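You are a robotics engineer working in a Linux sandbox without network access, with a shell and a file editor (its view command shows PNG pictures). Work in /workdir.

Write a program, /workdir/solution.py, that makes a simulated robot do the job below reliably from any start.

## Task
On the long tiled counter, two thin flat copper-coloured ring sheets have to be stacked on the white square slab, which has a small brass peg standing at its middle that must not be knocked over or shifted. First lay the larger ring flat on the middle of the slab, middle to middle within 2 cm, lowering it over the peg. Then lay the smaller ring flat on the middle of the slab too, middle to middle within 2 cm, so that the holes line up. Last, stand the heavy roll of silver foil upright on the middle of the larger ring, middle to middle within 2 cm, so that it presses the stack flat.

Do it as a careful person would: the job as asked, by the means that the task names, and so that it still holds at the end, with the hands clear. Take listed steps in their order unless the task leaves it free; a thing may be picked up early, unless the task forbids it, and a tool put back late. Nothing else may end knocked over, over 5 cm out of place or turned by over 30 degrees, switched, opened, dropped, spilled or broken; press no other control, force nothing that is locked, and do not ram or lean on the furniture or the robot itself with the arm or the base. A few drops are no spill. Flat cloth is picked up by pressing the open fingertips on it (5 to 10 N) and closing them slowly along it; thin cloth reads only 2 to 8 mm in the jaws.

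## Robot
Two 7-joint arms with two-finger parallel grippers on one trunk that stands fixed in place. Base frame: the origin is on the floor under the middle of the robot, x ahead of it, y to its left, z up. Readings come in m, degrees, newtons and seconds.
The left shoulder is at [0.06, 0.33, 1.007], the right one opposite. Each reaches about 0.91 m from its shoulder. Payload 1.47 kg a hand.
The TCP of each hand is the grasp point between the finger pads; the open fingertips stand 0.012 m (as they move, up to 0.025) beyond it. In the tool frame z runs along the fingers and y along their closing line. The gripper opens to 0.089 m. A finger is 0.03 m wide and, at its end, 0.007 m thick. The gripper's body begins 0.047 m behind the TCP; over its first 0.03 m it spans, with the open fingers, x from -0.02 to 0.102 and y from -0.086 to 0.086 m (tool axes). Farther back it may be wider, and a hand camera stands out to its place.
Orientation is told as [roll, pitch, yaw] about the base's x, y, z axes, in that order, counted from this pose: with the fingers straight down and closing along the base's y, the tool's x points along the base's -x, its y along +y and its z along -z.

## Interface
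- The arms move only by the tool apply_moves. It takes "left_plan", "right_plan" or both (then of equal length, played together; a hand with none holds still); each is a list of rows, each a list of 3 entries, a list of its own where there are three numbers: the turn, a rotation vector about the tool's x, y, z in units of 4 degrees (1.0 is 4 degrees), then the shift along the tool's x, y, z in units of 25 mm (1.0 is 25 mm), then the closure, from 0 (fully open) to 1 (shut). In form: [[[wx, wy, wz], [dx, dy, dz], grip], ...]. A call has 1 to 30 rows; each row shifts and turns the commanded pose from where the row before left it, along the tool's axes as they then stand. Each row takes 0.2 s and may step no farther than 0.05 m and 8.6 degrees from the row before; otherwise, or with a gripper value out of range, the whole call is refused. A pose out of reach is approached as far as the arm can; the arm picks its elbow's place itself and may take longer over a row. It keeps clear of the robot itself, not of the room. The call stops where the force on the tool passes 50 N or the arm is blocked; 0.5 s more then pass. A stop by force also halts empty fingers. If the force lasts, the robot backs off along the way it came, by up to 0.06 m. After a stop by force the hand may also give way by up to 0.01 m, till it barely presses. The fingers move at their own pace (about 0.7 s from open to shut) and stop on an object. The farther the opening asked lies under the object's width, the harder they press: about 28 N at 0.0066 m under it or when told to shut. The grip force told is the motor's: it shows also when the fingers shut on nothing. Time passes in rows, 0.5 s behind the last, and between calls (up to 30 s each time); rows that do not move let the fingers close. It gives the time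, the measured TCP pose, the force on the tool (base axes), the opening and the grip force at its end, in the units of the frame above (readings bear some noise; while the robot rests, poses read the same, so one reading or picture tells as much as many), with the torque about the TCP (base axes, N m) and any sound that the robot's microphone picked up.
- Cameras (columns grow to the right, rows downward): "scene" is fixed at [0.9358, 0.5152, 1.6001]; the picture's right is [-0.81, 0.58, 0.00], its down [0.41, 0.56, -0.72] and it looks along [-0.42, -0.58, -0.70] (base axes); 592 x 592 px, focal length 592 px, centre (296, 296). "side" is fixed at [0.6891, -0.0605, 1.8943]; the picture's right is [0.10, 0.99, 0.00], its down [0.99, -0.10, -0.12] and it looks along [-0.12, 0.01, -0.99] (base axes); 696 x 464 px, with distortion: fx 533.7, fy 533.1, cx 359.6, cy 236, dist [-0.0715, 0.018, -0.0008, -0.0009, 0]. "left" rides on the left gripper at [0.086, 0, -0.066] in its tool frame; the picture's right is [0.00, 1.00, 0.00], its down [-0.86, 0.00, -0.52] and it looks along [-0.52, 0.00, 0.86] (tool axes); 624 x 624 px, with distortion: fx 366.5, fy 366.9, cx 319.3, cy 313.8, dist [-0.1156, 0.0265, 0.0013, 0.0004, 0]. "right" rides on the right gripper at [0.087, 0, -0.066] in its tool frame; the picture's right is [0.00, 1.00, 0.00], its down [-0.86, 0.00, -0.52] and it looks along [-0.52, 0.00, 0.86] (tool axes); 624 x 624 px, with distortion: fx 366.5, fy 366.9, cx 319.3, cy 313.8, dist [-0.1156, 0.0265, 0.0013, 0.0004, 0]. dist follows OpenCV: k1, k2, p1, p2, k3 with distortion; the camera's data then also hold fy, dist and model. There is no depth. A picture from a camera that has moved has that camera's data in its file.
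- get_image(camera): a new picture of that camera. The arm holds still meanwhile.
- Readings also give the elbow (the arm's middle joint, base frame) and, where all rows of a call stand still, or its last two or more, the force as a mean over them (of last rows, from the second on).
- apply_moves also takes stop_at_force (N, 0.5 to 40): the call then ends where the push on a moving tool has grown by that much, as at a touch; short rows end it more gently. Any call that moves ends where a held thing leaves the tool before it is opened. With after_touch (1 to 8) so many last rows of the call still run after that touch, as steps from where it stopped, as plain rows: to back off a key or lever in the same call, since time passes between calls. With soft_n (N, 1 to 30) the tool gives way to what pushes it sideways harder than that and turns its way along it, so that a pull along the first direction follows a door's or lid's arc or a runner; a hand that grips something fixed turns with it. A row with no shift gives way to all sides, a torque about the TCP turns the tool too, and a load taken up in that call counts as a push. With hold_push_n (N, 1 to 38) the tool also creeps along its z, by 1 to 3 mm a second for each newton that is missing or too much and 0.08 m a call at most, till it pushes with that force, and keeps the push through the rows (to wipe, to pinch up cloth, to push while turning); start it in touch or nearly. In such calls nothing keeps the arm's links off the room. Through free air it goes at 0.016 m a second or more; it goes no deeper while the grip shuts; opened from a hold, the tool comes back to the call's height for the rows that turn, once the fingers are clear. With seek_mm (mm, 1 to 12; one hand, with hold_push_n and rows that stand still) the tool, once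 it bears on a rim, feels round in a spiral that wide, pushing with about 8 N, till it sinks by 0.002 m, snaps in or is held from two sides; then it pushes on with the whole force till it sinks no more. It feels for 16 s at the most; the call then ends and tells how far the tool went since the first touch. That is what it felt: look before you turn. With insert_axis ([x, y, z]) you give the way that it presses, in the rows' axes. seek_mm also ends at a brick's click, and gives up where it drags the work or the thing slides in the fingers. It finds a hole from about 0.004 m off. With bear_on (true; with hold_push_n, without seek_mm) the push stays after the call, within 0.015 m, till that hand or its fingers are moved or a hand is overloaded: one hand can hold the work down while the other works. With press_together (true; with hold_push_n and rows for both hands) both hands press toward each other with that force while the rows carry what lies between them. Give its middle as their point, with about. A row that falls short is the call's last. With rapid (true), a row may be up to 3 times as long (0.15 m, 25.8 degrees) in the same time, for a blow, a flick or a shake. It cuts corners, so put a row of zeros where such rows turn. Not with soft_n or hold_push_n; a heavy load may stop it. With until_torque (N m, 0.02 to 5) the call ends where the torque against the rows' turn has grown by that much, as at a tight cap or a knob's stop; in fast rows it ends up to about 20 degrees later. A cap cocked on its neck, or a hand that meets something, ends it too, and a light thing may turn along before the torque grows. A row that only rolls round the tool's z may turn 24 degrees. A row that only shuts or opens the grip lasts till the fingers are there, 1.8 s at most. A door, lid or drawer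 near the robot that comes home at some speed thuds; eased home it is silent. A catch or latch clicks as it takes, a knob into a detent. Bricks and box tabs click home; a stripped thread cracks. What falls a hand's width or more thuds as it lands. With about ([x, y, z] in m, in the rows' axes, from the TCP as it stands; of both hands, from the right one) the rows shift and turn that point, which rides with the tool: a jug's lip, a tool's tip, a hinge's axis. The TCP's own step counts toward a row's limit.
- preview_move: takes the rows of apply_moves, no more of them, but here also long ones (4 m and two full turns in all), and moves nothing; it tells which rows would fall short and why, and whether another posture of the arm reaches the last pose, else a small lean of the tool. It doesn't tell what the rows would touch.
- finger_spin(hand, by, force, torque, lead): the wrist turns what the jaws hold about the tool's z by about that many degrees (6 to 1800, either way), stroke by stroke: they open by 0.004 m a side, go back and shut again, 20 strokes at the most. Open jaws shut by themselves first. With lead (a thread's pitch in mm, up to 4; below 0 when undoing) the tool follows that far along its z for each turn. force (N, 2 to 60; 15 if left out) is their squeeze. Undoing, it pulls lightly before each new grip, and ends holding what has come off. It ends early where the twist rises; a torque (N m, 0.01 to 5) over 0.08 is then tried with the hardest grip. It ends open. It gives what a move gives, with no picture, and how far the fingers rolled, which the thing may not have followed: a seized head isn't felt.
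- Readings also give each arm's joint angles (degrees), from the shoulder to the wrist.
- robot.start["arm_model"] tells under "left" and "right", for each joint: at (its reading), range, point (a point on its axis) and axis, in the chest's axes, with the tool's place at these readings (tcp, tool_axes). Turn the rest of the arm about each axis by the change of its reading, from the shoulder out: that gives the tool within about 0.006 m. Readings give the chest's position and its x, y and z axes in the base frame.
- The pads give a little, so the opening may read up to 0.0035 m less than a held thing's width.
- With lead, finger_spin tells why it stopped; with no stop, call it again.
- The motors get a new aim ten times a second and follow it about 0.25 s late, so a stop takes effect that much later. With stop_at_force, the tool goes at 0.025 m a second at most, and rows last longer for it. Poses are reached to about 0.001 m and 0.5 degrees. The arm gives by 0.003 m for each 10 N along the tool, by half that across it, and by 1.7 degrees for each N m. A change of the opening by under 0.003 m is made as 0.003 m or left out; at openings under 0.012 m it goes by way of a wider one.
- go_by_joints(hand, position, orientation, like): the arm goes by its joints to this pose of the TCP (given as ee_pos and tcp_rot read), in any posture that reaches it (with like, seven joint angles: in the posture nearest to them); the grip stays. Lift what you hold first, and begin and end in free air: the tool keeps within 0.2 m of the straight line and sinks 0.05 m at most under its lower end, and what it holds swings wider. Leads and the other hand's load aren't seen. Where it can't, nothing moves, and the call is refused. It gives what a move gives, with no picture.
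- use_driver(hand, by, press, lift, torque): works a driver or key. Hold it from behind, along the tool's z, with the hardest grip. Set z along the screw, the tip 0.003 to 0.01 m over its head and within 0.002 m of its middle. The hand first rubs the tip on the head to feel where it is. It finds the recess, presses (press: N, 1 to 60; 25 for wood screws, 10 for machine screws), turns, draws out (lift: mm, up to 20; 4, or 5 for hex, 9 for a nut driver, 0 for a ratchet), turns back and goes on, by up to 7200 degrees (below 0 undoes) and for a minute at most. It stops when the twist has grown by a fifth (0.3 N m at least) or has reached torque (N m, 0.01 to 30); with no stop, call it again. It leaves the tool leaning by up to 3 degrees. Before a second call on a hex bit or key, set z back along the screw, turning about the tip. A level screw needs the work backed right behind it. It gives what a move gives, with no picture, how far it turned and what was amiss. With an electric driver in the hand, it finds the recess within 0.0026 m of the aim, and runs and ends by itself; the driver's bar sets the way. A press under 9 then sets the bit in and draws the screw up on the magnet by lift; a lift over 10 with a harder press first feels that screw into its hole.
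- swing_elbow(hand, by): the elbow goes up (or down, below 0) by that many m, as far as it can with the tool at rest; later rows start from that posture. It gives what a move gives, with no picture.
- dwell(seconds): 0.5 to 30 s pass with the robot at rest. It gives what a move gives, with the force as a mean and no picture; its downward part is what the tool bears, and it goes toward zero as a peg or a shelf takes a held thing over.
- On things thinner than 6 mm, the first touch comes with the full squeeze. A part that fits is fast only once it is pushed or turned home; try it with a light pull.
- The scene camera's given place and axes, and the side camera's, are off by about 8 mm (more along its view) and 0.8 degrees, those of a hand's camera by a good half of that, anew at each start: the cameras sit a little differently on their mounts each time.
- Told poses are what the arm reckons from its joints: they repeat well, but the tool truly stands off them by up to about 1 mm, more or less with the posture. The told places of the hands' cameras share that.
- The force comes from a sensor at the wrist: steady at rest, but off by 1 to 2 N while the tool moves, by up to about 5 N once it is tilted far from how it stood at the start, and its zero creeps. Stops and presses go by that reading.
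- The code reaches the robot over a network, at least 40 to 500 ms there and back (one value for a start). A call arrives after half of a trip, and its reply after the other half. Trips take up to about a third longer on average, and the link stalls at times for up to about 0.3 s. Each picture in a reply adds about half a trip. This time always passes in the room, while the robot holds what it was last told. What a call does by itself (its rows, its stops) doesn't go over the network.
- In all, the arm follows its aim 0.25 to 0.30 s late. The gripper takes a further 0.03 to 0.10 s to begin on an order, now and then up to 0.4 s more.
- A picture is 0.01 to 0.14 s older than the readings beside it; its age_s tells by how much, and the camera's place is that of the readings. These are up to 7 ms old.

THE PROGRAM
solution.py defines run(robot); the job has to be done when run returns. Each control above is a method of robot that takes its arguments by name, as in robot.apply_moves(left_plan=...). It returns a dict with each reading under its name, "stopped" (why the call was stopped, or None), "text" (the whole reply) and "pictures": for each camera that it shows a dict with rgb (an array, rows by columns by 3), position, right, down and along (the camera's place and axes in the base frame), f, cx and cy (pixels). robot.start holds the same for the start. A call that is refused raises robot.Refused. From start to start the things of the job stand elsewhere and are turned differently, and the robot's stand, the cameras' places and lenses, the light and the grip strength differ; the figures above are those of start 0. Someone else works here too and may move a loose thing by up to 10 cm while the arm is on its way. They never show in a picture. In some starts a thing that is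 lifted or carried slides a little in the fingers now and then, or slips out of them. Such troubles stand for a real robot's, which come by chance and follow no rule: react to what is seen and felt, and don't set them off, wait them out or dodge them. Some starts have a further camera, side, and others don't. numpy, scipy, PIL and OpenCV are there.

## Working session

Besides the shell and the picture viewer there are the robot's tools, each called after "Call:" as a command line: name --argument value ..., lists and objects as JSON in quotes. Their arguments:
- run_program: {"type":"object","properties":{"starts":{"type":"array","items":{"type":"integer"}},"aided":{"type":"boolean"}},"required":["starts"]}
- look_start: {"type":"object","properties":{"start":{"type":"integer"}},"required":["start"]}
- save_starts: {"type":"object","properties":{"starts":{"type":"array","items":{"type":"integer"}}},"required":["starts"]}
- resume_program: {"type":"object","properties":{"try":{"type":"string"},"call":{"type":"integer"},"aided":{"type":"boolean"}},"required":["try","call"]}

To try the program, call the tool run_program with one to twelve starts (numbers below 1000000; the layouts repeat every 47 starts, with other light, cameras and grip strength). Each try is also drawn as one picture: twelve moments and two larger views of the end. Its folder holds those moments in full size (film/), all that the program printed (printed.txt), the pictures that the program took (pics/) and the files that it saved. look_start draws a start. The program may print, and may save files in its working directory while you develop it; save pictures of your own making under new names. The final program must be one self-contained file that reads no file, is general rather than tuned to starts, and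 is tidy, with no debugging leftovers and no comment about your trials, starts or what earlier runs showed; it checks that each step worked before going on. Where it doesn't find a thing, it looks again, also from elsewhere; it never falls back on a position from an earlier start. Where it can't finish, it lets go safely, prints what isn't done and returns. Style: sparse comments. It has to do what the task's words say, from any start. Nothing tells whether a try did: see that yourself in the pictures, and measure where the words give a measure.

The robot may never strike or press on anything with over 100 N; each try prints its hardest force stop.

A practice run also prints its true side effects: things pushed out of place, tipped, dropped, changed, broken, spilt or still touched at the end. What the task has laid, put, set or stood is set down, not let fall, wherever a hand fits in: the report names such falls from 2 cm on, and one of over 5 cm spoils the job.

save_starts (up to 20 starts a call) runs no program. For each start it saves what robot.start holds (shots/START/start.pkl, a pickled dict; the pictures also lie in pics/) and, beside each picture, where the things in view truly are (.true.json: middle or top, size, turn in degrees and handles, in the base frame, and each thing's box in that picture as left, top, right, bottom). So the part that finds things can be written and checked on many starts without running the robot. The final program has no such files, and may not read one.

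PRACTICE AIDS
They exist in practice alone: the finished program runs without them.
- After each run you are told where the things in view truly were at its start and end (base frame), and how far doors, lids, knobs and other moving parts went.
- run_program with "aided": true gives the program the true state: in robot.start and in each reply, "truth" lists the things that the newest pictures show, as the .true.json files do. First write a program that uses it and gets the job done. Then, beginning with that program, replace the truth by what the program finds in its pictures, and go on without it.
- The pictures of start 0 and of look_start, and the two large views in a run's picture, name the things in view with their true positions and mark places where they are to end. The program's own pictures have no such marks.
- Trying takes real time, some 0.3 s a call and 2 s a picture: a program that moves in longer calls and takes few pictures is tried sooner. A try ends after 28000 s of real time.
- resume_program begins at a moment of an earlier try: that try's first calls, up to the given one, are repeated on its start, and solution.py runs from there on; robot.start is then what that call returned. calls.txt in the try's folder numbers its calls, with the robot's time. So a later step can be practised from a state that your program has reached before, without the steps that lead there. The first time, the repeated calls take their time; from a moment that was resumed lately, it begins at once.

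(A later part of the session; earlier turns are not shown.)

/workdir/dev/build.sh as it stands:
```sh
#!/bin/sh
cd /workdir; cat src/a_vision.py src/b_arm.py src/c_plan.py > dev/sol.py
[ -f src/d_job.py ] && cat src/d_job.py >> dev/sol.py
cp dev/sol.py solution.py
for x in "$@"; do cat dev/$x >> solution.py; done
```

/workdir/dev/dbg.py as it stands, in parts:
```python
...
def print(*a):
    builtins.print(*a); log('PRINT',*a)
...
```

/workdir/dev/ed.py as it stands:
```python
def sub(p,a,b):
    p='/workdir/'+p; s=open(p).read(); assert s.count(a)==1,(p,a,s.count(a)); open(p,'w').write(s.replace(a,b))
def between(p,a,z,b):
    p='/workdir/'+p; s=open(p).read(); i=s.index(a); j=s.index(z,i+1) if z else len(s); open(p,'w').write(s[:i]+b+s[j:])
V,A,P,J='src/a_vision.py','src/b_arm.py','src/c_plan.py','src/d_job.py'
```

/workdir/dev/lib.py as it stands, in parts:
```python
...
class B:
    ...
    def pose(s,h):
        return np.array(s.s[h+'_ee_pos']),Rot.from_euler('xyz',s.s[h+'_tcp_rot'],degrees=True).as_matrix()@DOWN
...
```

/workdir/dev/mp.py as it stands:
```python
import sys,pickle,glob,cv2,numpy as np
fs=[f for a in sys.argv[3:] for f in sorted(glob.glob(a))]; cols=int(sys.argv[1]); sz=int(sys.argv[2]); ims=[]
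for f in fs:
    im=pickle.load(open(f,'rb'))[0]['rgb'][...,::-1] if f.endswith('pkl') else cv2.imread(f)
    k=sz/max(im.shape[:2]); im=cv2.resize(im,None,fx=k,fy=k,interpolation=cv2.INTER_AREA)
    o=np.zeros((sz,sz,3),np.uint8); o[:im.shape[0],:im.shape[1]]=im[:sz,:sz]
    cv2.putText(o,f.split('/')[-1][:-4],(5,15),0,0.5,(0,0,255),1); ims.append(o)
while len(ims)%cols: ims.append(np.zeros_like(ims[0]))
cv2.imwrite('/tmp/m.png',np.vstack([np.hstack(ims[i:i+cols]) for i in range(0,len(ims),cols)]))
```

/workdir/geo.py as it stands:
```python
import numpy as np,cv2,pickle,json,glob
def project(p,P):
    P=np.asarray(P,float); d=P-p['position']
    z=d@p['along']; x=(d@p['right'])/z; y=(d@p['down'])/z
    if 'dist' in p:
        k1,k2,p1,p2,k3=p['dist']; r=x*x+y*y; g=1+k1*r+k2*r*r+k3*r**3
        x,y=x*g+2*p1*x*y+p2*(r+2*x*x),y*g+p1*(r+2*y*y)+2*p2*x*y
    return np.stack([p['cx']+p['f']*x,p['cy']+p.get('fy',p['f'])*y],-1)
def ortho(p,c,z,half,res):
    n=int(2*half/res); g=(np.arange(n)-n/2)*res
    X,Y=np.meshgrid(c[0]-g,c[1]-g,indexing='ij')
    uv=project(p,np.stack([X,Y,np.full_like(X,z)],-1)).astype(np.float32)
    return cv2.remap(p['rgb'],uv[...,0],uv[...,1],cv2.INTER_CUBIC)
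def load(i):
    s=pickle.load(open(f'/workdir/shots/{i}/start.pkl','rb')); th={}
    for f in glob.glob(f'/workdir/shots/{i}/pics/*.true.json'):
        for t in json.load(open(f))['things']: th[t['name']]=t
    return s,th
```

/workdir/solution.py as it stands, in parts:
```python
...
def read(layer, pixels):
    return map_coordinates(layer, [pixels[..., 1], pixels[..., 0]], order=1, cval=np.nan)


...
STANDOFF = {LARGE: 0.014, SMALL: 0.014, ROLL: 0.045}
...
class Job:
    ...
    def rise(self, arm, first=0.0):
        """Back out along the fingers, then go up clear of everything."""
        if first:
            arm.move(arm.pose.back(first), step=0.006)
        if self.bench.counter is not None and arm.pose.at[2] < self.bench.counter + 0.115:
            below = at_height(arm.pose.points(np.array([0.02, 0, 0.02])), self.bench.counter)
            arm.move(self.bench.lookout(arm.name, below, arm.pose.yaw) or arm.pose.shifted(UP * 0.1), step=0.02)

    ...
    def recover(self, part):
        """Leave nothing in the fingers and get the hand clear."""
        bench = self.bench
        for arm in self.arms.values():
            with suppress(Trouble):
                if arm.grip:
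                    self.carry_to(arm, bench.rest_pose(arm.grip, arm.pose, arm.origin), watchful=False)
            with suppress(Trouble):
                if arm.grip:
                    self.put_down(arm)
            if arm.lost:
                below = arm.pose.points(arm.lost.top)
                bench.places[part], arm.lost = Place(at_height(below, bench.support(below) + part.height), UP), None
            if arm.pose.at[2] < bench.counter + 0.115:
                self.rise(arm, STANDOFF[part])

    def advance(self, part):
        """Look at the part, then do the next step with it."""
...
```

```bash
cd /workdir; awk '/DROP small/{f=1} f' runs/037_start12/log.txt | cut -c1-250; grep -cE 'DEAD|LOOP|EXC' /tmp/p2b.txt; grep -E 'DEAD|LOOP|EXC' /tmp/p2b.txt | cut -c1-150
```

```text
DROP small ring left 16.9
   #53 t115.3 r n1 g p[678.7, -80.7, 948.8] r[0.3, 0.0, -96.6] F[0.0, 0.3, 0.2] T[-0.06, 0.0, 0.0] w0.0748 0.1 j15,44 
PRINT small ring: forced drop
   #54 t116.6 r n3 g p[678.5, -79.5, 962.9] r[0.3, 0.0, -96.6] F[0.0, 0.1, 0.4] T[-0.02, 0.01, 0.0] w0.0748 0.1 j16,44 
   #55 t118.2 r n3 g p[672.5, -82.8, 1015.5] r[2.7, 1.5, -96.5] F[-0.1, 0.2, 0.5] T[-0.04, -0.01, 0.0] w0.0748 0.1 j15,39 
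STEP small ring ('Grasp', 'right', [677.2, -78.9, 922.0], -98, 0, '') 0.1s
   #56 t119.8 r n1 g p[674.7, -98.3, 1015.8] r[0.2, 0.2, -97.7] F[0.0, 0.5, 0.4] T[-0.08, 0.01, 0.0] w0.0888 0.0 j15,43 
   #57 pic 11 right {'small': ([0.679, -0.087, 0.915], 21)}
measure small ring ([678.5, -87.7, 919.5], np.float64(19.4), 'err [-0.5, -0.7, 3.0]')
STEP small ring ('Grasp', 'right', [678.4, -91.9, 931.5], -99, 19, '') 0.1s
   #58 t121.3 r n1 g p[675.9, -106.6, 1015.9] r[0.2, 0.2, -98.8] F[-0.1, 0.4, 0.3] T[-0.04, 0.01, 0.0] w0.0787 0.1 j14,42 
   #59 t125.1 r n15 g8 p[678.5, -96.4, 945.0] r[-2.1, 19.2, -99.1] F[-0.5, 0.4, 0.5] T[-0.08, -0.06, -0.01] w0.0787 0.1 j2,36 
   #60 pic 12 right 
measure small ring ([678.6, -87.4, 919.6], np.float64(19.5), 'err [-0.4, -0.4, 3.1]')
   #61 t126.5 r n1 g p[678.5, -96.5, 944.6] r[-2.1, 19.2, -99.1] F[-0.4, 0.5, 0.3] T[-0.09, -0.05, -0.01] w0.0787 0.0 j2,36 
   #62 pic 13 scene 
   #63 t129.5 r n9 g3 p[678.9, -90.1, 928.4] r[-2.1, 19.1, -99.1] F[-0.3, 0.3, 0.5] T[-0.06, -0.03, -0.01] w0.0787 0.2 j2,37 
   #64 t130.7 r n1 g p[678.9, -90.2, 928.5] r[-2.1, 19.1, -99.1] F[-0.3, 0.2, 0.7] T[-0.07, -0.02, -0.01] w0.0669 24.9 j2,37 
   #65 t133.3 r n9 g p[677.8, -128.5, 943.0] r[-2.2, 19.1, -99.1] F[-0.4, 0.1, -0.2] T[-0.03, -0.04, -0.01] w0.0669 25.3 j-2,34 
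   #66 t136.3 r n7 g5 p[672.5, -119.9, 930.8] r[0.1, 0.0, -96.8] F[-0.4, 0.0, -0.2] T[0.01, -0.06, 0.01] w0.0669 25.7 j11,38 
   #67 t137.4 r n2 g p[672.5, -119.0, 948.3] r[0.2, 0.0, -96.8] F[-0.1, 0.2, -0.3] T[-0.02, -0.01, 0.0] w0.0669 25.4 j11,38 
   #68 pic 14 right {'small': ([0.672, -0.12, 0.935], 2)}
held [-7.1, -1.0, 14.2] [ 0.1  -0.04 -0.99] err [-1.3, -5.9, -2.4]
peg True [679.0, -61.9, 924.3] err [-1.0, -1.9, 1.8]
   #69 t138.9 r n1 g p[674.6, -113.1, 948.2] r[-2.1, 5.8, -96.9] F[-0.7, 0.9, 0.5] T[-0.09, -0.09, 0.0] w0.0669 25.4 j8,39 
   #70 t141.1 r n3 g p[677.8, -86.1, 947.7] r[-2.2, 6.0, -97.0] F[-0.4, 0.2, -0.4] T[-0.05, -0.05, 0.0] w0.0669 25.1 j11,42 
DROP small ring left 30.0
   #71 t142.2 r n1 g p[677.9, -86.1, 947.9] r[-2.2, 6.0, -97.0] F[-0.1, 0.2, 0.5] T[-0.04, -0.01, 0.01] w0.0748 0.0 j11,42 
PRINT small ring: forced drop
   #72 t143.6 r n3 g p[678.9, -88.2, 962.0] r[-2.2, 6.0, -97.0] F[-0.3, 0.3, 0.2] T[-0.04, -0.04, 0.0] w0.0748 0.0 j11,42 
   #73 t145.0 r n3 g p[672.2, -88.9, 1014.9] r[2.8, 1.5, -96.9] F[-0.4, 0.2, 0.1] T[-0.02, -0.04, 0.0] w0.0748 0.1 j14,38 
STEP small ring ('Grasp', 'right', [675.6, -91.7, 922.0], -279, 0, '') 0.1s
   #74 t150.6 r n23 g p[673.7, -74.2, 1016.3] r[-2.8, -1.7, 81.0] F[-0.3, 0.1, 0.3] T[-0.02, -0.05, 0.0] w0.0868 0.1 j30,41 
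   #75 pic 15 right {'small': ([0.676, -0.086, 0.915], 21)}
measure small ring ([675.1, -86.9, 919.6], np.float64(19.5), 'err [-0.9, -0.9, 3.1]')
STEP small ring ('Grasp', 'right', [674.5, -91.1, 931.6], -278, 19, '') 0.1s
   #76 t152.7 r n1 g p[674.2, -69.0, 1016.1] r[-2.8, -1.7, 81.6] F[-0.2, 0.3, 0.4] T[-0.05, -0.02, 0.0] w0.0787 0.1 j30,42 
   #77 t156.8 r n16 g8 p[674.2, -95.9, 943.8] r[-0.3, -19.6, 81.6] F[-0.2, 0.1, 0.4] T[-0.03, -0.01, 0.0] w0.0787 0.2 j22,32 
   #78 pic 16 right 
measure small ring ([674.8, -88.0, 919.3], np.float64(19.1), 'err [-1.2, -2.0, 2.8]')
   #79 t158.3 r n1 g p[674.6, -97.3, 944.1] r[-0.3, -19.5, 81.5] F[-0.2, 0.2, 0.8] T[-0.06, 0.0, 0.0] w0.0787 0.1 j22,32 
   #80 t159.3 r n1 g p[673.5, -97.2, 944.2] r[-0.3, -19.6, 81.6] F[-0.2, 0.2, 0.4] T[-0.04, -0.01, -0.01] w0.0787 0.1 j22,32 
   #81 pic 17 scene 
   #82 t162.2 r n9 g3 p[674.6, -90.9, 928.0] r[-0.3, -19.6, 81.6] F[-0.2, 0.3, 0.3] T[-0.04, -0.02, -0.01] w0.0787 0.1 j22,33 
   #83 t163.6 r n1 g p[676.0, -90.7, 929.6] r[-0.2, -19.5, 81.5] F[-0.4, 0.4, 3.0] T[-0.08, 0.08, -0.01] w0.0664 24.6 j22,34 
   #84 t166.2 r n9 g p[669.6, -126.8, 942.9] r[-0.2, -19.6, 81.5] F[-0.2, 0.3, 0.2] T[-0.08, -0.02, 0.0] w0.0664 24.2 j20,30 
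   #85 t173.1 r n30 g5 p[678.9, -146.9, 937.3] r[-7.6, 1.7, -178.0] F[-0.3, 0.1, -0.3] T[-0.01, -0.04, 0.0] w0.0664 24.1 j12,34 
   #86 t177.6 r n19 g5 p[658.8, -115.5, 931.3] r[0.3, 0.2, -111.3] F[-0.3, 0.2, -0.4] T[-0.02, -0.04, 0.01] w0.0664 24.5 j11,35 
   #87 t178.8 r n2 g p[658.8, -114.5, 949.4] r[0.0, 0.1, -111.4] F[-0.6, 0.2, -0.3] T[-0.02, -0.08, 0.01] w0.0664 24.6 j12,35 
   #88 pic 18 right {'large': ([0.674, -0.057, 0.903], 0), 'small': ([0.659, -0.112, 0.934], 1)}
held [0.7, -1.6, 12.0] [-0.  0. -1.] err [-1.4, -1.3, 1.9]
peg True [678.6, -62.0, 924.3] err [-1.4, -2.0, 1.8]
   #89 t180.3 r n1 g p[659.5, -116.9, 944.3] r[0.0, 0.0, -111.4] F[-0.4, 0.1, -0.1] T[-0.01, -0.05, 0.01] w0.0664 24.5 j11,35 
   #90 t181.6 r n2 g p[666.6, -99.2, 944.6] r[0.1, 0.1, -111.4] F[-0.3, 0.1, -0.1] T[-0.03, -0.03, 0.0] w0.0664 24.1 j13,38 
DROP small ring left 38.6
   #91 t182.8 r n1 g p[666.6, -99.2, 944.6] r[0.1, 0.1, -111.4] F[-0.3, 0.3, 0.6] T[-0.04, -0.04, 0.0] w0.0748 0.1 j13,38 
PRINT small ring: forced drop
   #92 t184.3 r n3 g p[666.6, -98.8, 959.0] r[0.1, 0.1, -111.4] F[-0.1, 0.2, 0.7] T[-0.03, -0.01, 0.0] w0.0748 0.1 j13,38 
   #93 t185.7 r n3 g p[666.0, -98.6, 1015.6] r[0.1, 0.1, -111.4] F[-0.1, -0.1, 0.9] T[0.02, -0.01, 0.0] w0.0748 0.1 j14,40 
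STEP small ring ('Grasp', 'right', [664.4, -97.9, 922.0], -114, 0, '') 0.1s
   #94 t186.7 r n1 g p[656.5, -115.6, 1015.3] r[-0.1, 0.0, -113.8] F[-0.2, 0.2, 0.4] T[-0.02, -0.02, 0.01] w0.0888 0.0 j13,35 
   #95 pic 19 right {'small': ([0.666, -0.098, 0.906], 0), 'brass': ([0.683, -0.051, 0.912], 0)}
measure small ring ([664.7, -99.6, 908.0], np.float64(0.0), 'err [-1.3, -1.6, 0.5]')
STEP small ring ('Grasp', 'right', [664.7, -99.6, 920.8], -114, 0, '') 0.1s
   #96 t188.8 r n1 g p[657.3, -117.7, 1015.6] r[0.0, 0.0, -113.8] F[-0.1, 0.1, 0.6] T[-0.01, 0.01, 0.0] w0.0787 0.1 j12,35 
   #97 t193.0 r n17 g8 p[666.3, -99.2, 933.6] r[-0.1, -0.1, -113.8] F[-0.1, 0.2, 0.5] T[-0.04, 0.0, 0.01] w0.0787 0.0 j13,39 
   #98 pic 20 right 
measure small ring ([664.1, -101.2, 907.4], np.float64(0.0), 'err [-1.9, -3.2, -0.1]')
   #99 t194.4 r n1 g p[665.7, -100.5, 932.9] r[0.0, 0.0, -113.8] F[-0.4, 0.2, 0.6] T[-0.02, -0.05, 0.0] w0.0787 0.1 j13,38 
   #100 t195.3 r n1 g p[664.1, -100.6, 934.1] r[0.0, 0.0, -113.8] F[-0.4, 0.2, 0.6] T[-0.02, -0.05, 0.01] w0.0787 0.0 j13,38 
   #101 pic 21 scene 
   #102 t198.4 r n9 g3 p[665.7, -100.2, 921.6] r[-0.2, 0.0, -113.8] F[-0.5, 0.0, 1.5] T[-0.01, 0.01, 0.02] w0.0787 0.4 j13,39 stopped in row 9 (right hand): the force on the tool changed by as much as was asked; the commanded pose now lies on the row
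   #103 t199.4 r n1 g p[665.8, -100.2, 921.6] r[-0.1, 0.0, -113.8] F[-0.1, 0.1, 2.2] T[0.02, 0.01, 0.0] w0.0787 0.8 j13,39 
   #104 t200.7 r n1 g p[665.4, -98.3, 925.2] r[0.2, 0.6, -113.7] F[-1.2, 1.5, 7.8] T[0.08, 0.1, 0.01] w0.0669 25.2 j13,38 
   #105 t203.1 r n8 g p[659.0, -119.0, 932.2] r[0.1, 0.1, -114.0] F[-0.2, -0.1, 0.0] T[0.0, -0.03, 0.01] w0.0669 25.3 j11,35 
   #106 t204.3 r n2 g5 p[658.7, -115.0, 932.5] r[0.1, 0.2, -111.7] F[-0.4, 0.3, -0.1] T[-0.03, -0.04, 0.01] w0.0669 25.4 j11,35 
   #107 t205.5 r n2 g p[658.4, -115.2, 950.1] r[0.1, 0.2, -111.7] F[-0.1, 0.4, -0.1] T[-0.05, -0.01, 0.01] w0.0669 25.4 j11,35 
   #108 pic 22 right {'large': ([0.678, -0.059, 0.903], 0), 'small': ([0.659, -0.111, 0.931], 0)}
held [1.8, -1.4, 16.6] [ 0.  0. -1.] err [-1.2, -2.0, 1.0]
peg True [682.0, -52.9, 924.3] err [-1.0, -1.9, 1.8]
   #109 t207.1 r n1 g p[663.7, -108.4, 949.3] r[0.1, 0.1, -110.9] F[-0.2, 0.3, -0.2] T[-0.04, -0.02, 0.01] w0.0669 25.1 j12,37 
   #110 t208.9 r n5 g p[684.5, -54.7, 950.7] r[0.2, 0.1, -111.0] F[0.3, 0.3, -0.1] T[-0.05, 0.04, 0.02] w0.0669 25.6 j18,50 
   #111 t209.9 r n1 g p[682.8, -54.7, 949.9] r[0.1, 0.2, -111.0] F[0.3, 0.2, 0.0] T[-0.02, 0.05, 0.01] w0.0669 24.8 j18,49 
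   #112 t213.6 r n18 g3 p[683.1, -54.7, 925.6] r[0.1, 0.2, -111.0] F[-0.4, -0.2, 1.2] T[0.04, -0.04, 0.01] w0.0669 25.0 j18,49 stopped in row 15 (right hand): the force on the tool changed by as much as was asked; the commanded pose now lies on the r
lower True -0.2 lean 0
   #113 t214.8 r n1 g p[683.1, -54.7, 925.6] r[0.1, 0.2, -111.0] F[-0.3, -0.1, 0.6] T[0.01, -0.03, 0.01] w0.0728 0.0 j18,49 
   #114 t216.2 r n3 g p[682.5, -54.4, 940.0] r[0.1, 0.2, -110.9] F[-0.2, 0.0, 0.6] T[0.0, -0.01, 0.0] w0.0728 0.1 j18,49 
   #115 t217.8 r n4 g p[676.9, -57.6, 1015.6] r[2.2, 2.1, -110.9] F[-0.2, 0.5, 0.5] T[-0.07, -0.02, 0.0] w0.0728 0.0 j18,45 
   #116 t218.8 r n1 g p[670.2, -72.8, 1014.7] r[2.1, 2.1, -110.8] F[0.0, 0.4, 0.5] T[-0.07, 0.02, 0.01] w0.0888 0.1 j16,40 
   #117 pic 23 right {'small': ([0.683, -0.051, 0.906], 0)}
STACKED small ring [-0.3, -0.1, -15.0]
   #118 t223.6 r n14 g p[362.4, -495.4, 1167.9] r[0.3, 0.1, -111.0] F[-0.1, 0.4, 0.6] T[-0.06, -0.01, 0.01] w0.0888 0.1 j-12,-23 
PRINT Not stacked: foil roll
7
DEAD 33/13 | L: r lean15 looks1 | S: NONE [ 0.995 -0.29   0.893][ 0.7  -0.26  0.96] 1s
DEAD 33/31 | L: r lean15 looks1 | S: NONE [ 0.971 -0.186  0.893][ 0.7  -0.26  0.96] 2s
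LOOP 43/34 | L: l lean0 looks1 | S: dragr l lean0 looks1 | F: moved moved moved moved moved moved moved moved  5s
DEAD 33/40 | L: l lean13 looks1 | S: NONE [ 0.976 -0.239  0.893][ 0.7  -0.26  0.96] 1s
DEAD 33/42 | L: r lean13 looks1 | S: NONE [ 0.975 -0.176  0.893][ 0.7  -0.26  0.96] 1s
DEAD 28/44 | L: NONE [1.019 0.345 0.893][ 0.63 -0.28  0.96] 0s
DEAD 33/48 | L: r lean15 looks1 | S: NONE [ 0.977 -0.198  0.893][ 0.7  -0.26  0.96] 2s
```

```bash
cd /workdir; cat dev/p2.py; cat dev/p1.py
```

```text
# planning loop with per-hand measuring errors: looks for loops, dead ends and exceptions
import sys,time,traceback; sys.path[:0]=['/workdir','/workdir/dev']
from sol import *
from geo import load
import multiprocessing as mp
NM={LARGE:'large bath ring',SMALL:'small bath ring',ROLL:'foil roll',PEG:'brass weight'}
ZT={LARGE:.893,SMALL:.893,ROLL:.955,PEG:.923}
def one(a):
  st,seed=a
  try:
    s,th=load(st); b=Bench(); b.counter=0.89
    true={p:at_height(th[NM[p]]['centre'],ZT[p]) for p in NM}
    rng=np.random.default_rng(st*1000+seed); line=f'{st:2d}/{seed} '; bad=''; t0=time.time()
    bias={h:flat(rng.normal(0,.0018,3)) for h in SHOULDERS}
    see=lambda h,p:b.places.__setitem__(p,Place(true[p]+bias[h]+flat(rng.normal(0,.0004,3)),UP))
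    for p in NM: see('left',p)
    for c in('scene','left','right'): b.note_bare(View(s['pictures'][c]))
    for part in PARTS:
        if rng.random()<0.5:
            for _ in range(100):
                q=true[part]+heading(rng.uniform(0,360))*rng.uniform(0.04,0.1)
                if b.gap(at_height(q,0.89)+circle(24)*part.outer,part)>0.005 and q[0]>0.45: true[part]=q; break
        line+='| '+part.name[0].upper()+': '
        for k in range(8):
            step=b.next_step(part)
            see(step.hand if step else min(SHOULDERS,key=lambda h:norm(true[part]-SHOULDERS[h])),part)
            step=b.next_step(part)
            if step is None: line+='NONE '+str(true[part].round(3))+str(true[ROLL].round(2)); bad='DEAD '; break
            h=step.hand; before=b.places[part].top; see(h,part); d=b.places[part].top-before
            if norm(d)>0.008: line+='moved '; continue
            if isinstance(step,Drag):
                way=flat(step.end.at-step.pose.at-d); line+=('drag' if step.hooked else 'tug')+h[0]+' '
                true[part]=true[part]+(way-unit(way)*((0.014 if part is LARGE else 0.005)+rng.uniform(0,0.03 if part is LARGE else .012)) if step.hooked else way*.5)
                b.places[part]=Place(b.places[part].top+way,UP); continue
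            grip=step.grip._replace(top=step.grip.top+rng.normal(0,.001,3)); pose=b.way_out(step.pose.shifted(d),grip)[-1]
            if isinstance(step,Relay):
                if not b.route(h,grip,b.low(pose,grip),b.low(step.end,grip)): line+='norelay '; b.tried.append(step.pose); continue
                true[part]=at_height(step.end.points(grip.top),ZT[part])-bias[h]; see(h,part); line+='relay'+h[0]+' '; continue
            ok=False
            for looks in range(5):
                plan=b.delivery(h,grip,pose)
                if not plan: break
                if pose.distance(plan[0].beside)<0.02*looks: ok=True; break
                pose=plan[0].beside; see(h,PEG); grip=step.grip._replace(top=step.grip.top+rng.normal(0,.001,3))
            if ok: line+=f'{h[0]} lean{plan[0].lean} looks{looks} '; break
            line+=f'noway{h[0]}{looks} '; b.tried.append(step.pose)
        else: bad='LOOP '
        if bad: break
        b.stack.append(part); b.places[part]=Place(at_height(b.peg,b.stack_top),UP)
    return bad+line+f' {time.time()-t0:.0f}s'
  except Exception: return f'EXC {a} '+traceback.format_exc()
if __name__=='__main__':
    for l in mp.Pool(2).imap(one,[(st,k) for k in eval(sys.argv[1]) for st in range(47)]): print(l,flush=True)
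import sys,time; sys.path[:0]=['/workdir','/workdir/dev']
from sol import *
from geo import load
import multiprocessing as mp
NM={LARGE:'large bath ring',SMALL:'small bath ring',ROLL:'foil roll',PEG:'brass weight'}
ZT={LARGE:.893,SMALL:.893,ROLL:.955,PEG:.923}
def one(a):
    st,seed=a
    s,th=load(st); b=Bench(); b.counter=0.89
    b.places={p:Place(at_height(th[NM[p]]['centre'],ZT[p]),UP) for p in NM}
    for c in('scene','left','right'): b.note_bare(View(s['pictures'][c]))
    rng=np.random.default_rng(st*100+seed); line=f'{st:2d}/{seed} '; t0=time.time(); bad=False
    for part in PARTS:
        if seed:
            for _ in range(100):
                q=b.places[part].top+heading(rng.uniform(0,360))*rng.uniform(0.04,0.1)
                if b.gap(at_height(q,0.89)+circle(24)*part.outer,part)>0.01 and q[0]>0.47 and min(norm(flat(q-x)) for x in SHOULDERS.values())<0.88:
                    b.places[part]=Place(q,UP); break
        line+='| '+part.name[0].upper()+': '
        for k in range(4):
            step=b.next_step(part)
            if step is None: line+='NONE '+str(b.places[part].top.round(2))+str(b.places[ROLL].top.round(2)); bad=True; break
            if isinstance(step,Drag):
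                d=step; way=d.end.at-d.pose.at; line+=f'drag{d.hand[0]}({tilt_of(d.pose.up):.0f},{norm(way)*100:.0f}cm) '
                b.places[part]=Place(b.places[part].top+way-unit(way)*(0.014 if part is LARGE else 0.005),UP)
            elif isinstance(step,Relay):
                g,pose=step,step.end; q=pose.points(g.grip.top); line+=f'relay{g.hand[0]}({q[0]:.2f},{q[1]:.2f}) '; b.places[part]=Place(q,UP)
            else:
                g=step; d,r=b.delivery(g.hand,g.grip,g.pose)
                line+=f'{g.hand[0]} sp{azimuth(g.hand,b.places[part].top)-g.pose.yaw:.0f}'+(f' pl{tilt_of(g.pose.up):.0f}' if g.pose.up[2]<0.999 else '')+f' dy{d.over.yaw-g.pose.yaw:.0f}'+(f' LEAN{d.lean}' if d.lean else '')+(' NOROUTE' if r is None else ' via' if len(r)>1 else '')+' '
                bad|=r is None
                break
        b.stack.append(part); b.places[part]=Place(at_height(b.peg,b.stack_top),UP)
    return ('BAD ' if bad else '')+line+f' {time.time()-t0:.0f}s'
if __name__=='__main__':
    seeds=eval(sys.argv[1])
    for l in mp.Pool(2).imap(one,[(st,k) for k in seeds for st in range(47)]): print(l,flush=True)
```

```bash
cd /workdir; python3 - <<'E'
import geo,numpy as np
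for i in range(47):
    s,th=geo.load(i)
    o=[(n,t['centre'],t['size']) for n,t in th.items() if n not in('large bath ring','small bath ring','foil roll','brass weight','ointment slab')]
    for n,c,sz in o:
        d={k[:5]:round(float(np.hypot(*(np.array(th[k]['centre'][:2])-c[:2]))),2) for k in ('large bath ring','small bath ring','foil roll','ointment slab')}
        print(i,n,c,sz,d)
E
```

```text
(no output)
```

```bash
cd /workdir; grep -ho "'woode': ([^)]*)" runs/0[23]*/log.txt | sort | uniq -c | sort -k3 | head -70; grep -hoE "'[a-z ]{5}': \(\[" runs/03*/log.txt | sort | uniq -c
```

```text
      2 'woode': ([0.905, 0.05, 0.912], 0)
      1 'woode': ([0.934, 0.05, 0.912], 0)
      3 'woode': ([0.964, 0.05, 0.912], 0)
      1 'woode': ([0.965, -0.013, 0.912], 0)
      4 'woode': ([0.965, -0.06, 0.912], 0)
      7 'woode': ([0.965, -0.074, 0.912], 0)
      1 'woode': ([0.965, -0.079, 0.912], 0)
      7 'woode': ([0.965, -0.081, 0.912], 0)
      3 'woode': ([0.965, -0.084, 0.912], 0)
      1 'woode': ([0.965, -0.091, 0.912], 0)
      1 'woode': ([0.965, -0.092, 0.912], 0)
      5 'woode': ([0.965, -0.094, 0.912], 0)
      2 'woode': ([0.965, -0.117, 0.912], 0)
      3 'woode': ([0.965, -0.136, 0.912], 0)
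      1 'woode': ([0.965, -0.174, 0.912], 0)
      3 'woode': ([0.965, 0.021, 0.912], 0)
      1 'woode': ([0.965, 0.026, 0.912], 0)
      1 'woode': ([0.965, 0.054, 0.912], 0)
      2 'woode': ([0.965, 0.061, 0.912], 0)
      2 'woode': ([0.965, 0.1, 0.912], 0)
      1 'woode': ([0.965, 0.132, 0.912], 0)
      3 'woode': ([0.965, 0.147, 0.912], 0)
      2 'woode': ([0.965, 0.148, 0.912], 0)
      1 'woode': ([0.965, 0.157, 0.912], 0)
      1 'woode': ([0.965, 0.161, 0.912], 0)
      2 'woode': ([0.965, 0.163, 0.912], 0)
      7 'woode': ([0.965, 0.172, 0.912], 0)
      1 'woode': ([0.965, 0.174, 0.912], 0)
      2 'woode': ([0.965, 0.192, 0.912], 0)
      2 'woode': ([0.965, 0.198, 0.912], 0)
      2 'woode': ([0.965, 0.202, 0.912], 0)
      1 'woode': ([0.965, 0.213, 0.912], 0)
      1 'woode': ([1.015, -0.124, 0.912], 0)
      3 'woode': ([1.015, 0.01, 0.912], 0)
      3 'woode': ([1.015, 0.119, 0.912], 0)
      6 'woode': ([1.015, 0.126, 0.912], 0)
      1 'woode': ([1.015, 0.153, 0.912], 0)
      2 'woode': ([1.015, 0.188, 0.912], 0)
      1 'woode': ([1.015, 0.237, 0.912], 0)
      3 'woode': ([1.015, 0.239, 0.912], 0)
      3 'woode': ([1.049, 0.05, 0.912], 0)
      3 'woode': ([1.061, 0.049, 0.912], 0)
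      3 'woode': ([1.066, 0.1, 0.912], 0)
      4 'woode': ([1.074, 0.0, 0.912], 0)
     67 'brass': ([
    317 'foil ': ([
    220 'large': ([
     61 'ointm': ([
    281 'small': ([
     61 'woode': ([
```

```bash
cd /workdir/dev; python3 - <<'E'
from ed import *
sub(J,'''            if arm.pose.at[2] < bench.counter + 0.115:
                self.rise(arm, STANDOFF[part])

    def advance''','''            with suppress(Trouble):
                if arm.pose.at[2] < bench.counter + 0.115:
                    self.rise(arm, STANDOFF[part])

    def advance''')
E
sh build.sh; cd /workdir; python3 -m pyflakes solution.py 2>&1 | head; python3 - <<'E'
import ast,re,collections
src=open('/workdir/solution.py').read(); t=ast.parse(src)
names=[n.name for n in ast.walk(t) if isinstance(n,(ast.FunctionDef,ast.ClassDef))]+[x.id for n in t.body if isinstance(n,ast.Assign) for x in n.targets if isinstance(x,ast.Name)]+[a.name for n in t.body if isinstance(n,(ast.Import,ast.ImportFrom)) for a in n.names]
print([n for n in names if len(re.findall(r'\b'+n+r'\b',src))<2])
print(max(len(l) for l in src.splitlines()), sum(len(l)>125 for l in src.splitlines()), len(src.splitlines()))
E
grep -n '#' solution.py; grep -nE 'open\(|truth|pickle|print' solution.py; cp -r src src_bak_038
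```

```text
python3.13: No module named pyflakes
['run', 'numpy']
130 1 1396
26:# A part's place: the middle of its top face and that face's normal.
82:# ---------------------------------------------------------------- seeing
354:# ---------------------------------------------------------------- moving
531:# ---------------------------------------------------------------- planning
533:# How a part lies in the hand: the opening, and its top's middle and normal in the tool frame.
786:        top_only = self.bare & np.pad(self.bare, ((4, 0), (0, 0)))[:-4]  # the front face looks like the top
908:# ---------------------------------------------------------------- the job
925:    # ------------------------------------------------------------ finding
1100:    # ------------------------------------------------------------ getting about
1139:    # ------------------------------------------------------------ handling
1383:                    print(f'{part.name}: {trouble}')
1394:            print(f'Stopped: {trouble}')
1396:    print('Not stacked: ' + ', '.join(left) if left else 'Both rings and the roll are stacked over the peg.')
```

Call:
run_program --starts '[120,121,122,123,124,125,126,127,128,129,130,131]'

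```text
start 120: the program ran to its end; ended at 408 s after 211 calls; force stops 0; side effects: none; picture: runs/038_start120/film.png
truly, at the start (base frame, m): large bath ring middle [0.753, 0.143, 0.891], turned 176.0 degrees; ointment slab middle [0.68, -0.079, 0.896], turned -90.0 degrees; small bath ring middle [0.826, -0.33, 0.891], turned -135.0 degrees; foil roll middle [0.503, -0.324, 0.922], turned 142.0 degrees; brass weight middle [0.68, -0.079, 0.912], turned 180.0 degrees
truly, at the end (base frame, m): large bath ring middle [0.672, -0.076, 0.903], turned 171.0 degrees; ointment slab middle [0.68, -0.079, 0.896], turned -90.0 degrees; small bath ring middle [0.68, -0.079, 0.906], turned -76.0 degrees; foil roll middle [0.681, -0.08, 0.94], turned 130.0 degrees; brass weight middle [0.68, -0.079, 0.912], turned 180.0 degrees
large ring: it slipped out of the fingers
small ring: it slipped out of the fingers
small ring: it slipped out of the fingers
small ring: it slipped out of the fingers
foil roll: it has sagged in the fingers
foil roll: it slipped out of the fingers
foil roll: it did not go down over the peg
Both rings and the roll are stacked over the peg.

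start 121: the program ran to its end; ended at 199 s after 104 calls; force stops 0; side effects: none; picture: runs/038_start121/film.png
truly, at the start (base frame, m): large bath ring middle [0.458, 0.327, 0.891], turned 163.0 degrees; ointment slab middle [0.68, 0.174, 0.896], turned -90.0 degrees; small bath ring middle [0.629, -0.008, 0.891], turned 101.0 degrees; foil roll middle [0.496, -0.252, 0.922], turned 122.0 degrees; brass weight middle [0.68, 0.174, 0.912], turned 180.0 degrees
truly, at the end (base frame, m): large bath ring middle [0.673, 0.171, 0.903], turned 171.0 degrees; ointment slab middle [0.68, 0.174, 0.896], turned -90.0 degrees; small bath ring middle [0.68, 0.174, 0.906], turned 177.0 degrees; foil roll middle [0.68, 0.173, 0.94], turned 146.0 degrees; brass weight middle [0.68, 0.174, 0.912], turned 180.0 degrees
large ring: it has been moved
Both rings and the roll are stacked over the peg.

start 122: the program ran to its end; ended at 311 s after 161 calls; force stops 0; side effects: none; picture: runs/038_start122/film.png
truly, at the start (base frame, m): large bath ring middle [0.929, 0.304, 0.891], turned 147.0 degrees; ointment slab middle [0.781, 0.1, 0.896], turned -90.0 degrees; small bath ring middle [0.824, -0.087, 0.891], turned 147.0 degrees; foil roll middle [0.628, -0.282, 0.922], turned 64.0 degrees; brass weight middle [0.781, 0.1, 0.912], turned 180.0 degrees
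truly, at the end (base frame, m): large bath ring middle [0.773, 0.1, 0.903], turned 134.0 degrees; ointment slab middle [0.781, 0.1, 0.896], turned -90.0 degrees; small bath ring middle [0.779, 0.1, 0.906], turned -178.0 degrees; foil roll middle [0.78, 0.1, 0.94], turned 78.0 degrees; brass weight middle [0.781, 0.1, 0.912], turned 180.0 degrees
Both rings and the roll are stacked over the peg.

start 123: the program ran to its end; ended at 207 s after 106 calls; force stops 0; side effects: none; picture: runs/038_start123/film.png
truly, at the start (base frame, m): large bath ring middle [0.811, 0.454, 0.891], turned 105.0 degrees; ointment slab middle [0.73, 0.237, 0.896], turned -90.0 degrees; small bath ring middle [0.786, -0.016, 0.891], turned 54.0 degrees; foil roll middle [0.597, -0.08, 0.922], turned -21.0 degrees; brass weight middle [0.73, 0.237, 0.912], turned 180.0 degrees
truly, at the end (base frame, m): large bath ring middle [0.724, 0.24, 0.903], turned 72.0 degrees; ointment slab middle [0.73, 0.237, 0.896], turned -90.0 degrees; small bath ring middle [0.73, 0.236, 0.906], turned 101.0 degrees; foil roll middle [0.731, 0.235, 0.94], turned -6.0 degrees; brass weight middle [0.73, 0.237, 0.912], turned 180.0 degrees
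Both rings and the roll are stacked over the peg.

start 124: the program ran to its end; ended at 290 s after 140 calls; force stops 0; side effects: none; picture: runs/038_start124/film.png
truly, at the start (base frame, m): large bath ring middle [0.835, 0.34, 0.891], turned -124.0 degrees; ointment slab middle [0.68, 0.1, 0.896], turned -90.0 degrees; small bath ring middle [0.75, -0.115, 0.891], turned 111.0 degrees; foil roll middle [0.484, -0.284, 0.922], turned 129.0 degrees; brass weight middle [0.68, 0.1, 0.912], turned 180.0 degrees
truly, at the end (base frame, m): large bath ring middle [0.675, 0.103, 0.903], turned -164.0 degrees; ointment slab middle [0.68, 0.1, 0.896], turned -90.0 degrees; small bath ring middle [0.678, 0.099, 0.906], turned -163.0 degrees; foil roll middle [0.679, 0.097, 0.94], turned 139.0 degrees; brass weight middle [0.68, 0.1, 0.912], turned 180.0 degrees
large ring: it has been moved
Both rings and the roll are stacked over the peg.

start 125: the program ran to its end; ended at 199 s after 106 calls; force stops 0; side effects: none; picture: runs/038_start125/film.png
truly, at the start (base frame, m): large bath ring middle [0.459, 0.375, 0.891], turned 34.0 degrees; ointment slab middle [0.68, 0.17, 0.896], turned -90.0 degrees; small bath ring middle [0.533, 0.006, 0.891], turned -10.0 degrees; foil roll middle [0.626, -0.131, 0.922], turned 154.0 degrees; brass weight middle [0.68, 0.17, 0.912], turned -180.0 degrees
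truly, at the end (base frame, m): large bath ring middle [0.681, 0.164, 0.903], turned 11.0 degrees; ointment slab middle [0.68, 0.17, 0.896], turned -90.0 degrees; small bath ring middle [0.679, 0.17, 0.906], turned 114.0 degrees; foil roll middle [0.681, 0.163, 0.94], turned -174.0 degrees; brass weight middle [0.68, 0.17, 0.912], turned 180.0 degrees
large ring: it slipped out of the fingers
large ring: it slipped out of the fingers
Both rings and the roll are stacked over the peg.

start 126: the program ran to its end; ended at 149 s after 81 calls; force stops 0; side effects: none; picture: runs/038_start126/film.png
truly, at the start (base frame, m): large bath ring middle [0.755, 0.196, 0.891], turned -87.0 degrees; ointment slab middle [0.68, -0.092, 0.896], turned -90.0 degrees; small bath ring middle [0.719, -0.302, 0.891], turned -76.0 degrees; foil roll middle [0.647, -0.451, 0.922], turned 68.0 degrees; brass weight middle [0.68, -0.092, 0.912], turned 180.0 degrees
truly, at the end (base frame, m): large bath ring middle [0.673, -0.108, 0.903], turned -109.0 degrees; ointment slab middle [0.68, -0.092, 0.896], turned -90.0 degrees; small bath ring middle [0.68, -0.092, 0.906], turned 3.0 degrees; foil roll middle [0.681, -0.092, 0.94], turned 64.0 degrees; brass weight middle [0.68, -0.092, 0.912], turned 180.0 degrees
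large ring: it slipped out of the fingers
Both rings and the roll are stacked over the peg.

start 127: the program ran to its end; ended at 1563 s after 653 calls; force stops 0; side effects: none; picture: runs/038_start127/film.png
truly, at the start (base frame, m): large bath ring middle [0.561, 0.095, 0.891], turned 123.0 degrees; ointment slab middle [0.789, 0.0, 0.896], turned -90.0 degrees; small bath ring middle [0.914, -0.254, 0.891], turned 121.0 degrees; foil roll middle [0.695, -0.257, 0.922], turned -60.0 degrees; brass weight middle [0.789, 0.0, 0.912], turned 180.0 degrees
truly, at the end (base frame, m): large bath ring middle [0.784, -0.005, 0.903], turned 124.0 degrees; ointment slab middle [0.789, 0.0, 0.896], turned -90.0 degrees; small bath ring middle [0.716, -0.146, 0.891], turned -172.0 degrees; foil roll middle [0.695, -0.257, 0.922], turned -60.0 degrees; brass weight middle [0.789, 0.0, 0.912], turned 180.0 degrees
large ring: it has been moved
small ring: cannot see the peg
small ring: cannot see the peg
small ring: cannot see the peg
small ring: cannot see the peg
small ring: cannot see the peg
small ring: cannot see the peg
small ring: cannot see the peg
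small ring: cannot see the peg
small ring: cannot see the peg
small ring: cannot see the peg
small ring: cannot see the peg
small ring: cannot see the peg
small ring: cannot see the peg
small ring: cannot see the peg
small ring: cannot see the peg
small ring: cannot see the peg
small ring: cannot see the peg
small ring: cannot see the peg
small ring: cannot see the peg
small ring: cannot see the peg
small ring: cannot see the peg
small ring: cannot see the peg
small ring: cannot see the peg
Not stacked: small ring, foil roll

start 128: the program ran to its end; ended at 248 s after 141 calls; force stops 0; side effects: large bath ring was let fall 2 cm into its place; picture: runs/038_start128/film.png
truly, at the start (base frame, m): large bath ring middle [0.617, 0.29, 0.891], turned -70.0 degrees; ointment slab middle [0.68, 0.054, 0.896], turned -90.0 degrees; small bath ring middle [0.776, -0.121, 0.891], turned -158.0 degrees; foil roll middle [0.544, -0.147, 0.922], turned 139.0 degrees; brass weight middle [0.68, 0.054, 0.912], turned 180.0 degrees
truly, at the end (base frame, m): large bath ring middle [0.683, 0.067, 0.903], turned -77.0 degrees; ointment slab middle [0.68, 0.054, 0.896], turned -90.0 degrees; small bath ring middle [0.68, 0.055, 0.906], turned -61.0 degrees; foil roll middle [0.68, 0.053, 0.94], turned 145.0 degrees; brass weight middle [0.68, 0.054, 0.912], turned 180.0 degrees
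large ring: it slipped out of the fingers
large ring: it slipped out of the fingers
small ring: it has been moved
small ring: it slipped out of the fingers
Both rings and the roll are stacked over the peg.

start 129: the program ran to its end; ended at 165 s after 84 calls; force stops 0; side effects: none; picture: runs/038_start129/film.png
truly, at the start (base frame, m): large bath ring middle [0.755, 0.3, 0.891], turned -86.0 degrees; ointment slab middle [0.649, 0.05, 0.896], turned -90.0 degrees; small bath ring middle [0.69, -0.167, 0.891], turned 81.0 degrees; foil roll middle [0.569, -0.329, 0.922], turned 53.0 degrees; brass weight middle [0.649, 0.05, 0.912], turned 180.0 degrees
truly, at the end (base frame, m): large bath ring middle [0.643, 0.054, 0.903], turned -125.0 degrees; ointment slab middle [0.649, 0.05, 0.896], turned -90.0 degrees; small bath ring middle [0.649, 0.049, 0.906], turned 110.0 degrees; foil roll middle [0.649, 0.05, 0.94], turned 75.0 degrees; brass weight middle [0.649, 0.05, 0.912], turned 180.0 degrees
Both rings and the roll are stacked over the peg.

start 130: the program ran to its end; ended at 232 s after 115 calls; force stops 0; side effects: none; picture: runs/038_start130/film.png
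truly, at the start (base frame, m): large bath ring middle [0.68, 0.047, 0.891], turned 96.0 degrees; ointment slab middle [0.73, -0.124, 0.896], turned -90.0 degrees; small bath ring middle [0.854, -0.38, 0.891], turned 58.0 degrees; foil roll middle [0.503, -0.367, 0.922], turned -104.0 degrees; brass weight middle [0.73, -0.124, 0.912], turned -180.0 degrees
truly, at the end (base frame, m): large bath ring middle [0.722, -0.125, 0.903], turned 87.0 degrees; ointment slab middle [0.73, -0.124, 0.896], turned -90.0 degrees; small bath ring middle [0.728, -0.124, 0.906], turned 95.0 degrees; foil roll middle [0.73, -0.125, 0.94], turned -113.0 degrees; brass weight middle [0.73, -0.124, 0.912], turned -180.0 degrees
small ring: it is no longer there
foil roll: it slipped out of the fingers
Both rings and the roll are stacked over the peg.

start 131: the program ran to its end; ended at 180 s after 99 calls; force stops 0; side effects: none; picture: runs/038_start131/film.png
truly, at the start (base frame, m): large bath ring middle [0.653, 0.465, 0.891], turned 135.0 degrees; ointment slab middle [0.68, 0.161, 0.896], turned -90.0 degrees; small bath ring middle [0.66, -0.029, 0.891], turned -180.0 degrees; foil roll middle [0.58, -0.151, 0.922], turned -133.0 degrees; brass weight middle [0.68, 0.161, 0.912], turned -180.0 degrees
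truly, at the end (base frame, m): large bath ring middle [0.673, 0.163, 0.903], turned 112.0 degrees; ointment slab middle [0.68, 0.161, 0.896], turned -90.0 degrees; small bath ring middle [0.68, 0.16, 0.906], turned -135.0 degrees; foil roll middle [0.681, 0.158, 0.94], turned -109.0 degrees; brass weight middle [0.68, 0.161, 0.912], turned -180.0 degrees
large ring: it has been moved
foil roll: cannot see how it lies in the fingers
Both rings and the roll are stacked over the peg.
```

```bash
cd /workdir; ls runs/038_start127 runs/038_start127/pics | head -80; head -90 runs/038_start127/calls.txt | cut -c1-140; ls runs/038_start126/pics; cat runs/038_start126/calls.txt | cut -c1-140 | head -50
```

```text
runs/038_start127:
calls.txt
film
film.png
pics
printed.txt
solution.py

runs/038_start127/pics:
000_left.json
000_left.png
000_right.json
000_right.png
000_scene.json
000_scene.png
000_side.json
000_side.png
006_right.json
006_right.png
008_right.json
008_right.png
012_right.json
012_right.png
018_right.json
018_right.png
022_right.json
022_right.png
025_scene.json
025_scene.png
034_right.json
034_right.png
045_right.json
045_right.png
048_right.json
048_right.png
052_right.json
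052_right.png
055_scene.json
055_scene.png
065_right.json
065_right.png
069_right.json
069_right.png
072_scene.json
072_scene.png
083_right.json
083_right.png
094_left.json
094_left.png
098_right.json
098_right.png
102_right.json
102_right.png
105_scene.json
105_scene.png
113_right.json
113_right.png
121_right.json
121_right.png
124_scene.json
124_scene.png
125_side.json
125_side.png
127_right.json
127_right.png
129_scene.json
129_scene.png
130_side.json
130_side.png
132_right.json
132_right.png
134_right.json
134_right.png
138_right.json
138_right.png
141_scene.json
141_scene.png
149_right.json
149_right.png
158_left.json
1 5.8 s apply_moves
2 7.5 s go_by_joints
3 13.1 s apply_moves
4 13.4 s get_image
5 17.6 s apply_moves
6 17.9 s get_image
7 20.1 s apply_moves
8 24.9 s apply_moves
9 25.3 s get_image
10 27.0 s apply_moves
11 28.8 s apply_moves
12 30.8 s apply_moves
13 31.1 s get_image
14 33.3 s apply_moves
15 38.1 s apply_moves
16 38.4 s get_image
17 39.7 s apply_moves
18 40.8 s apply_moves
19 41.1 s get_image
20 44.0 s apply_moves
21 45.0 s apply_moves
22 46.5 s apply_moves
23 47.8 s apply_moves
24 56.3 s apply_moves
25 57.6 s apply_moves
26 57.9 s get_image
27 59.2 s apply_moves
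28 61.2 s apply_moves
29 62.3 s apply_moves
30 65.7 s apply_moves
31 67.0 s apply_moves
32 68.5 s apply_moves
33 70.3 s apply_moves
34 71.6 s apply_moves
35 71.9 s get_image
36 75.9 s apply_moves
37 76.3 s get_image
38 79.3 s apply_moves
39 84.6 s apply_moves
40 84.9 s get_image
41 86.2 s apply_moves
42 87.2 s apply_moves
43 87.5 s get_image
44 90.5 s apply_moves
45 91.6 s apply_moves
46 98.4 s apply_moves
47 104.9 s apply_moves
48 106.4 s apply_moves
49 108.6 s apply_moves
50 110.0 s apply_moves
51 110.4 s get_image
52 112.5 s apply_moves
53 117.4 s apply_moves
54 117.7 s get_image
55 119.0 s apply_moves
56 119.3 s get_image
57 122.3 s apply_moves
58 123.3 s apply_moves
59 124.8 s apply_moves
60 126.3 s apply_moves
61 140.1 s apply_moves
62 147.5 s apply_moves
63 148.6 s apply_moves
64 148.9 s get_image
65 155.1 s apply_moves
66 158.8 s apply_moves
67 160.1 s apply_moves
68 161.6 s apply_moves
69 163.4 s apply_moves
70 167.8 s apply_moves
71 170.4 s go_by_joints
72 175.2 s apply_moves
73 175.6 s get_image
74 180.8 s apply_moves
75 185.0 s apply_moves
76 185.3 s get_image
77 187.7 s apply_moves
78 192.6 s apply_moves
79 192.9 s get_image
80 194.1 s apply_moves
81 195.3 s apply_moves
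82 195.6 s get_image
83 198.4 s apply_moves
84 199.5 s apply_moves
85 201.0 s apply_moves
86 202.5 s apply_moves
87 208.3 s apply_moves
88 209.3 s apply_moves
89 209.7 s get_image
90 215.9 s apply_moves
000_left.json
000_left.png
000_right.json
000_right.png
000_scene.json
000_scene.png
000_side.json
000_side.png
004_right.json
004_right.png
011_left.json
011_left.png
015_left.json
015_left.png
026_left.json
026_left.png
035_right.json
035_right.png
038_right.json
038_right.png
042_right.json
042_right.png
045_scene.json
045_scene.png
054_right.json
054_right.png
065_right.json
065_right.png
067_right.json
067_right.png
071_right.json
071_right.png
081_right.json
081_right.png
083_right.json
083_right.png
086_right.json
086_right.png
089_right.json
089_right.png
095_right.json
095_right.png
100_right.json
100_right.png
1 4.2 s apply_moves
2 9.0 s apply_moves
3 9.1 s get_image
4 12.9 s apply_moves
5 14.6 s go_by_joints
6 21.3 s apply_moves
7 23.3 s apply_moves
8 23.4 s get_image
9 26.0 s apply_moves
10 30.4 s apply_moves
11 30.5 s get_image
12 31.4 s apply_moves
13 32.2 s apply_moves
14 34.9 s apply_moves
15 35.7 s apply_moves
16 36.8 s apply_moves
17 37.8 s apply_moves
18 47.3 s apply_moves
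19 48.4 s apply_moves
20 48.5 s get_image
21 49.5 s apply_moves
22 51.7 s apply_moves
23 52.9 s apply_moves
24 54.3 s apply_moves
25 58.2 s apply_moves
26 61.6 s apply_moves
27 61.7 s get_image
28 63.7 s apply_moves
29 63.8 s get_image
30 64.8 s apply_moves
31 69.5 s apply_moves
32 69.6 s get_image
33 70.5 s apply_moves
34 71.3 s apply_moves
35 71.4 s get_image
36 74.1 s apply_moves
37 74.9 s apply_moves
38 76.0 s apply_moves
39 77.2 s apply_moves
40 84.5 s apply_moves
41 85.5 s apply_moves
42 85.6 s get_image
43 86.6 s apply_moves
44 88.2 s apply_moves
45 89.0 s apply_moves
46 92.8 s apply_moves
47 93.8 s apply_moves
48 95.0 s apply_moves
49 96.4 s apply_moves
50 97.8 s apply_moves
```

```bash
cd /workdir; P=runs/038_start127/pics; python3 dev/mp.py 3 620 $P/006_right.png $P/045_right.png $P/083_right.png $P/094_left.png $P/113_right.png $P/121_right.png; cat $P/083_right.json
```

```text
{"position": [0.7749, 0.0023, 1.0444], "right": [0.5546, -0.829, 0.0716], "down": [-0.8281, -0.5413, 0.1458], "along": [-0.0821, -0.1402, -0.9867], "f": 366.5, "cx": 319.3, "cy": 313.8, "fy": 366.9, "dist": [-0.1156, 0.0265, 0.0013, 0.0004, 0], "model": "radial", "age_s": 0.035}
```

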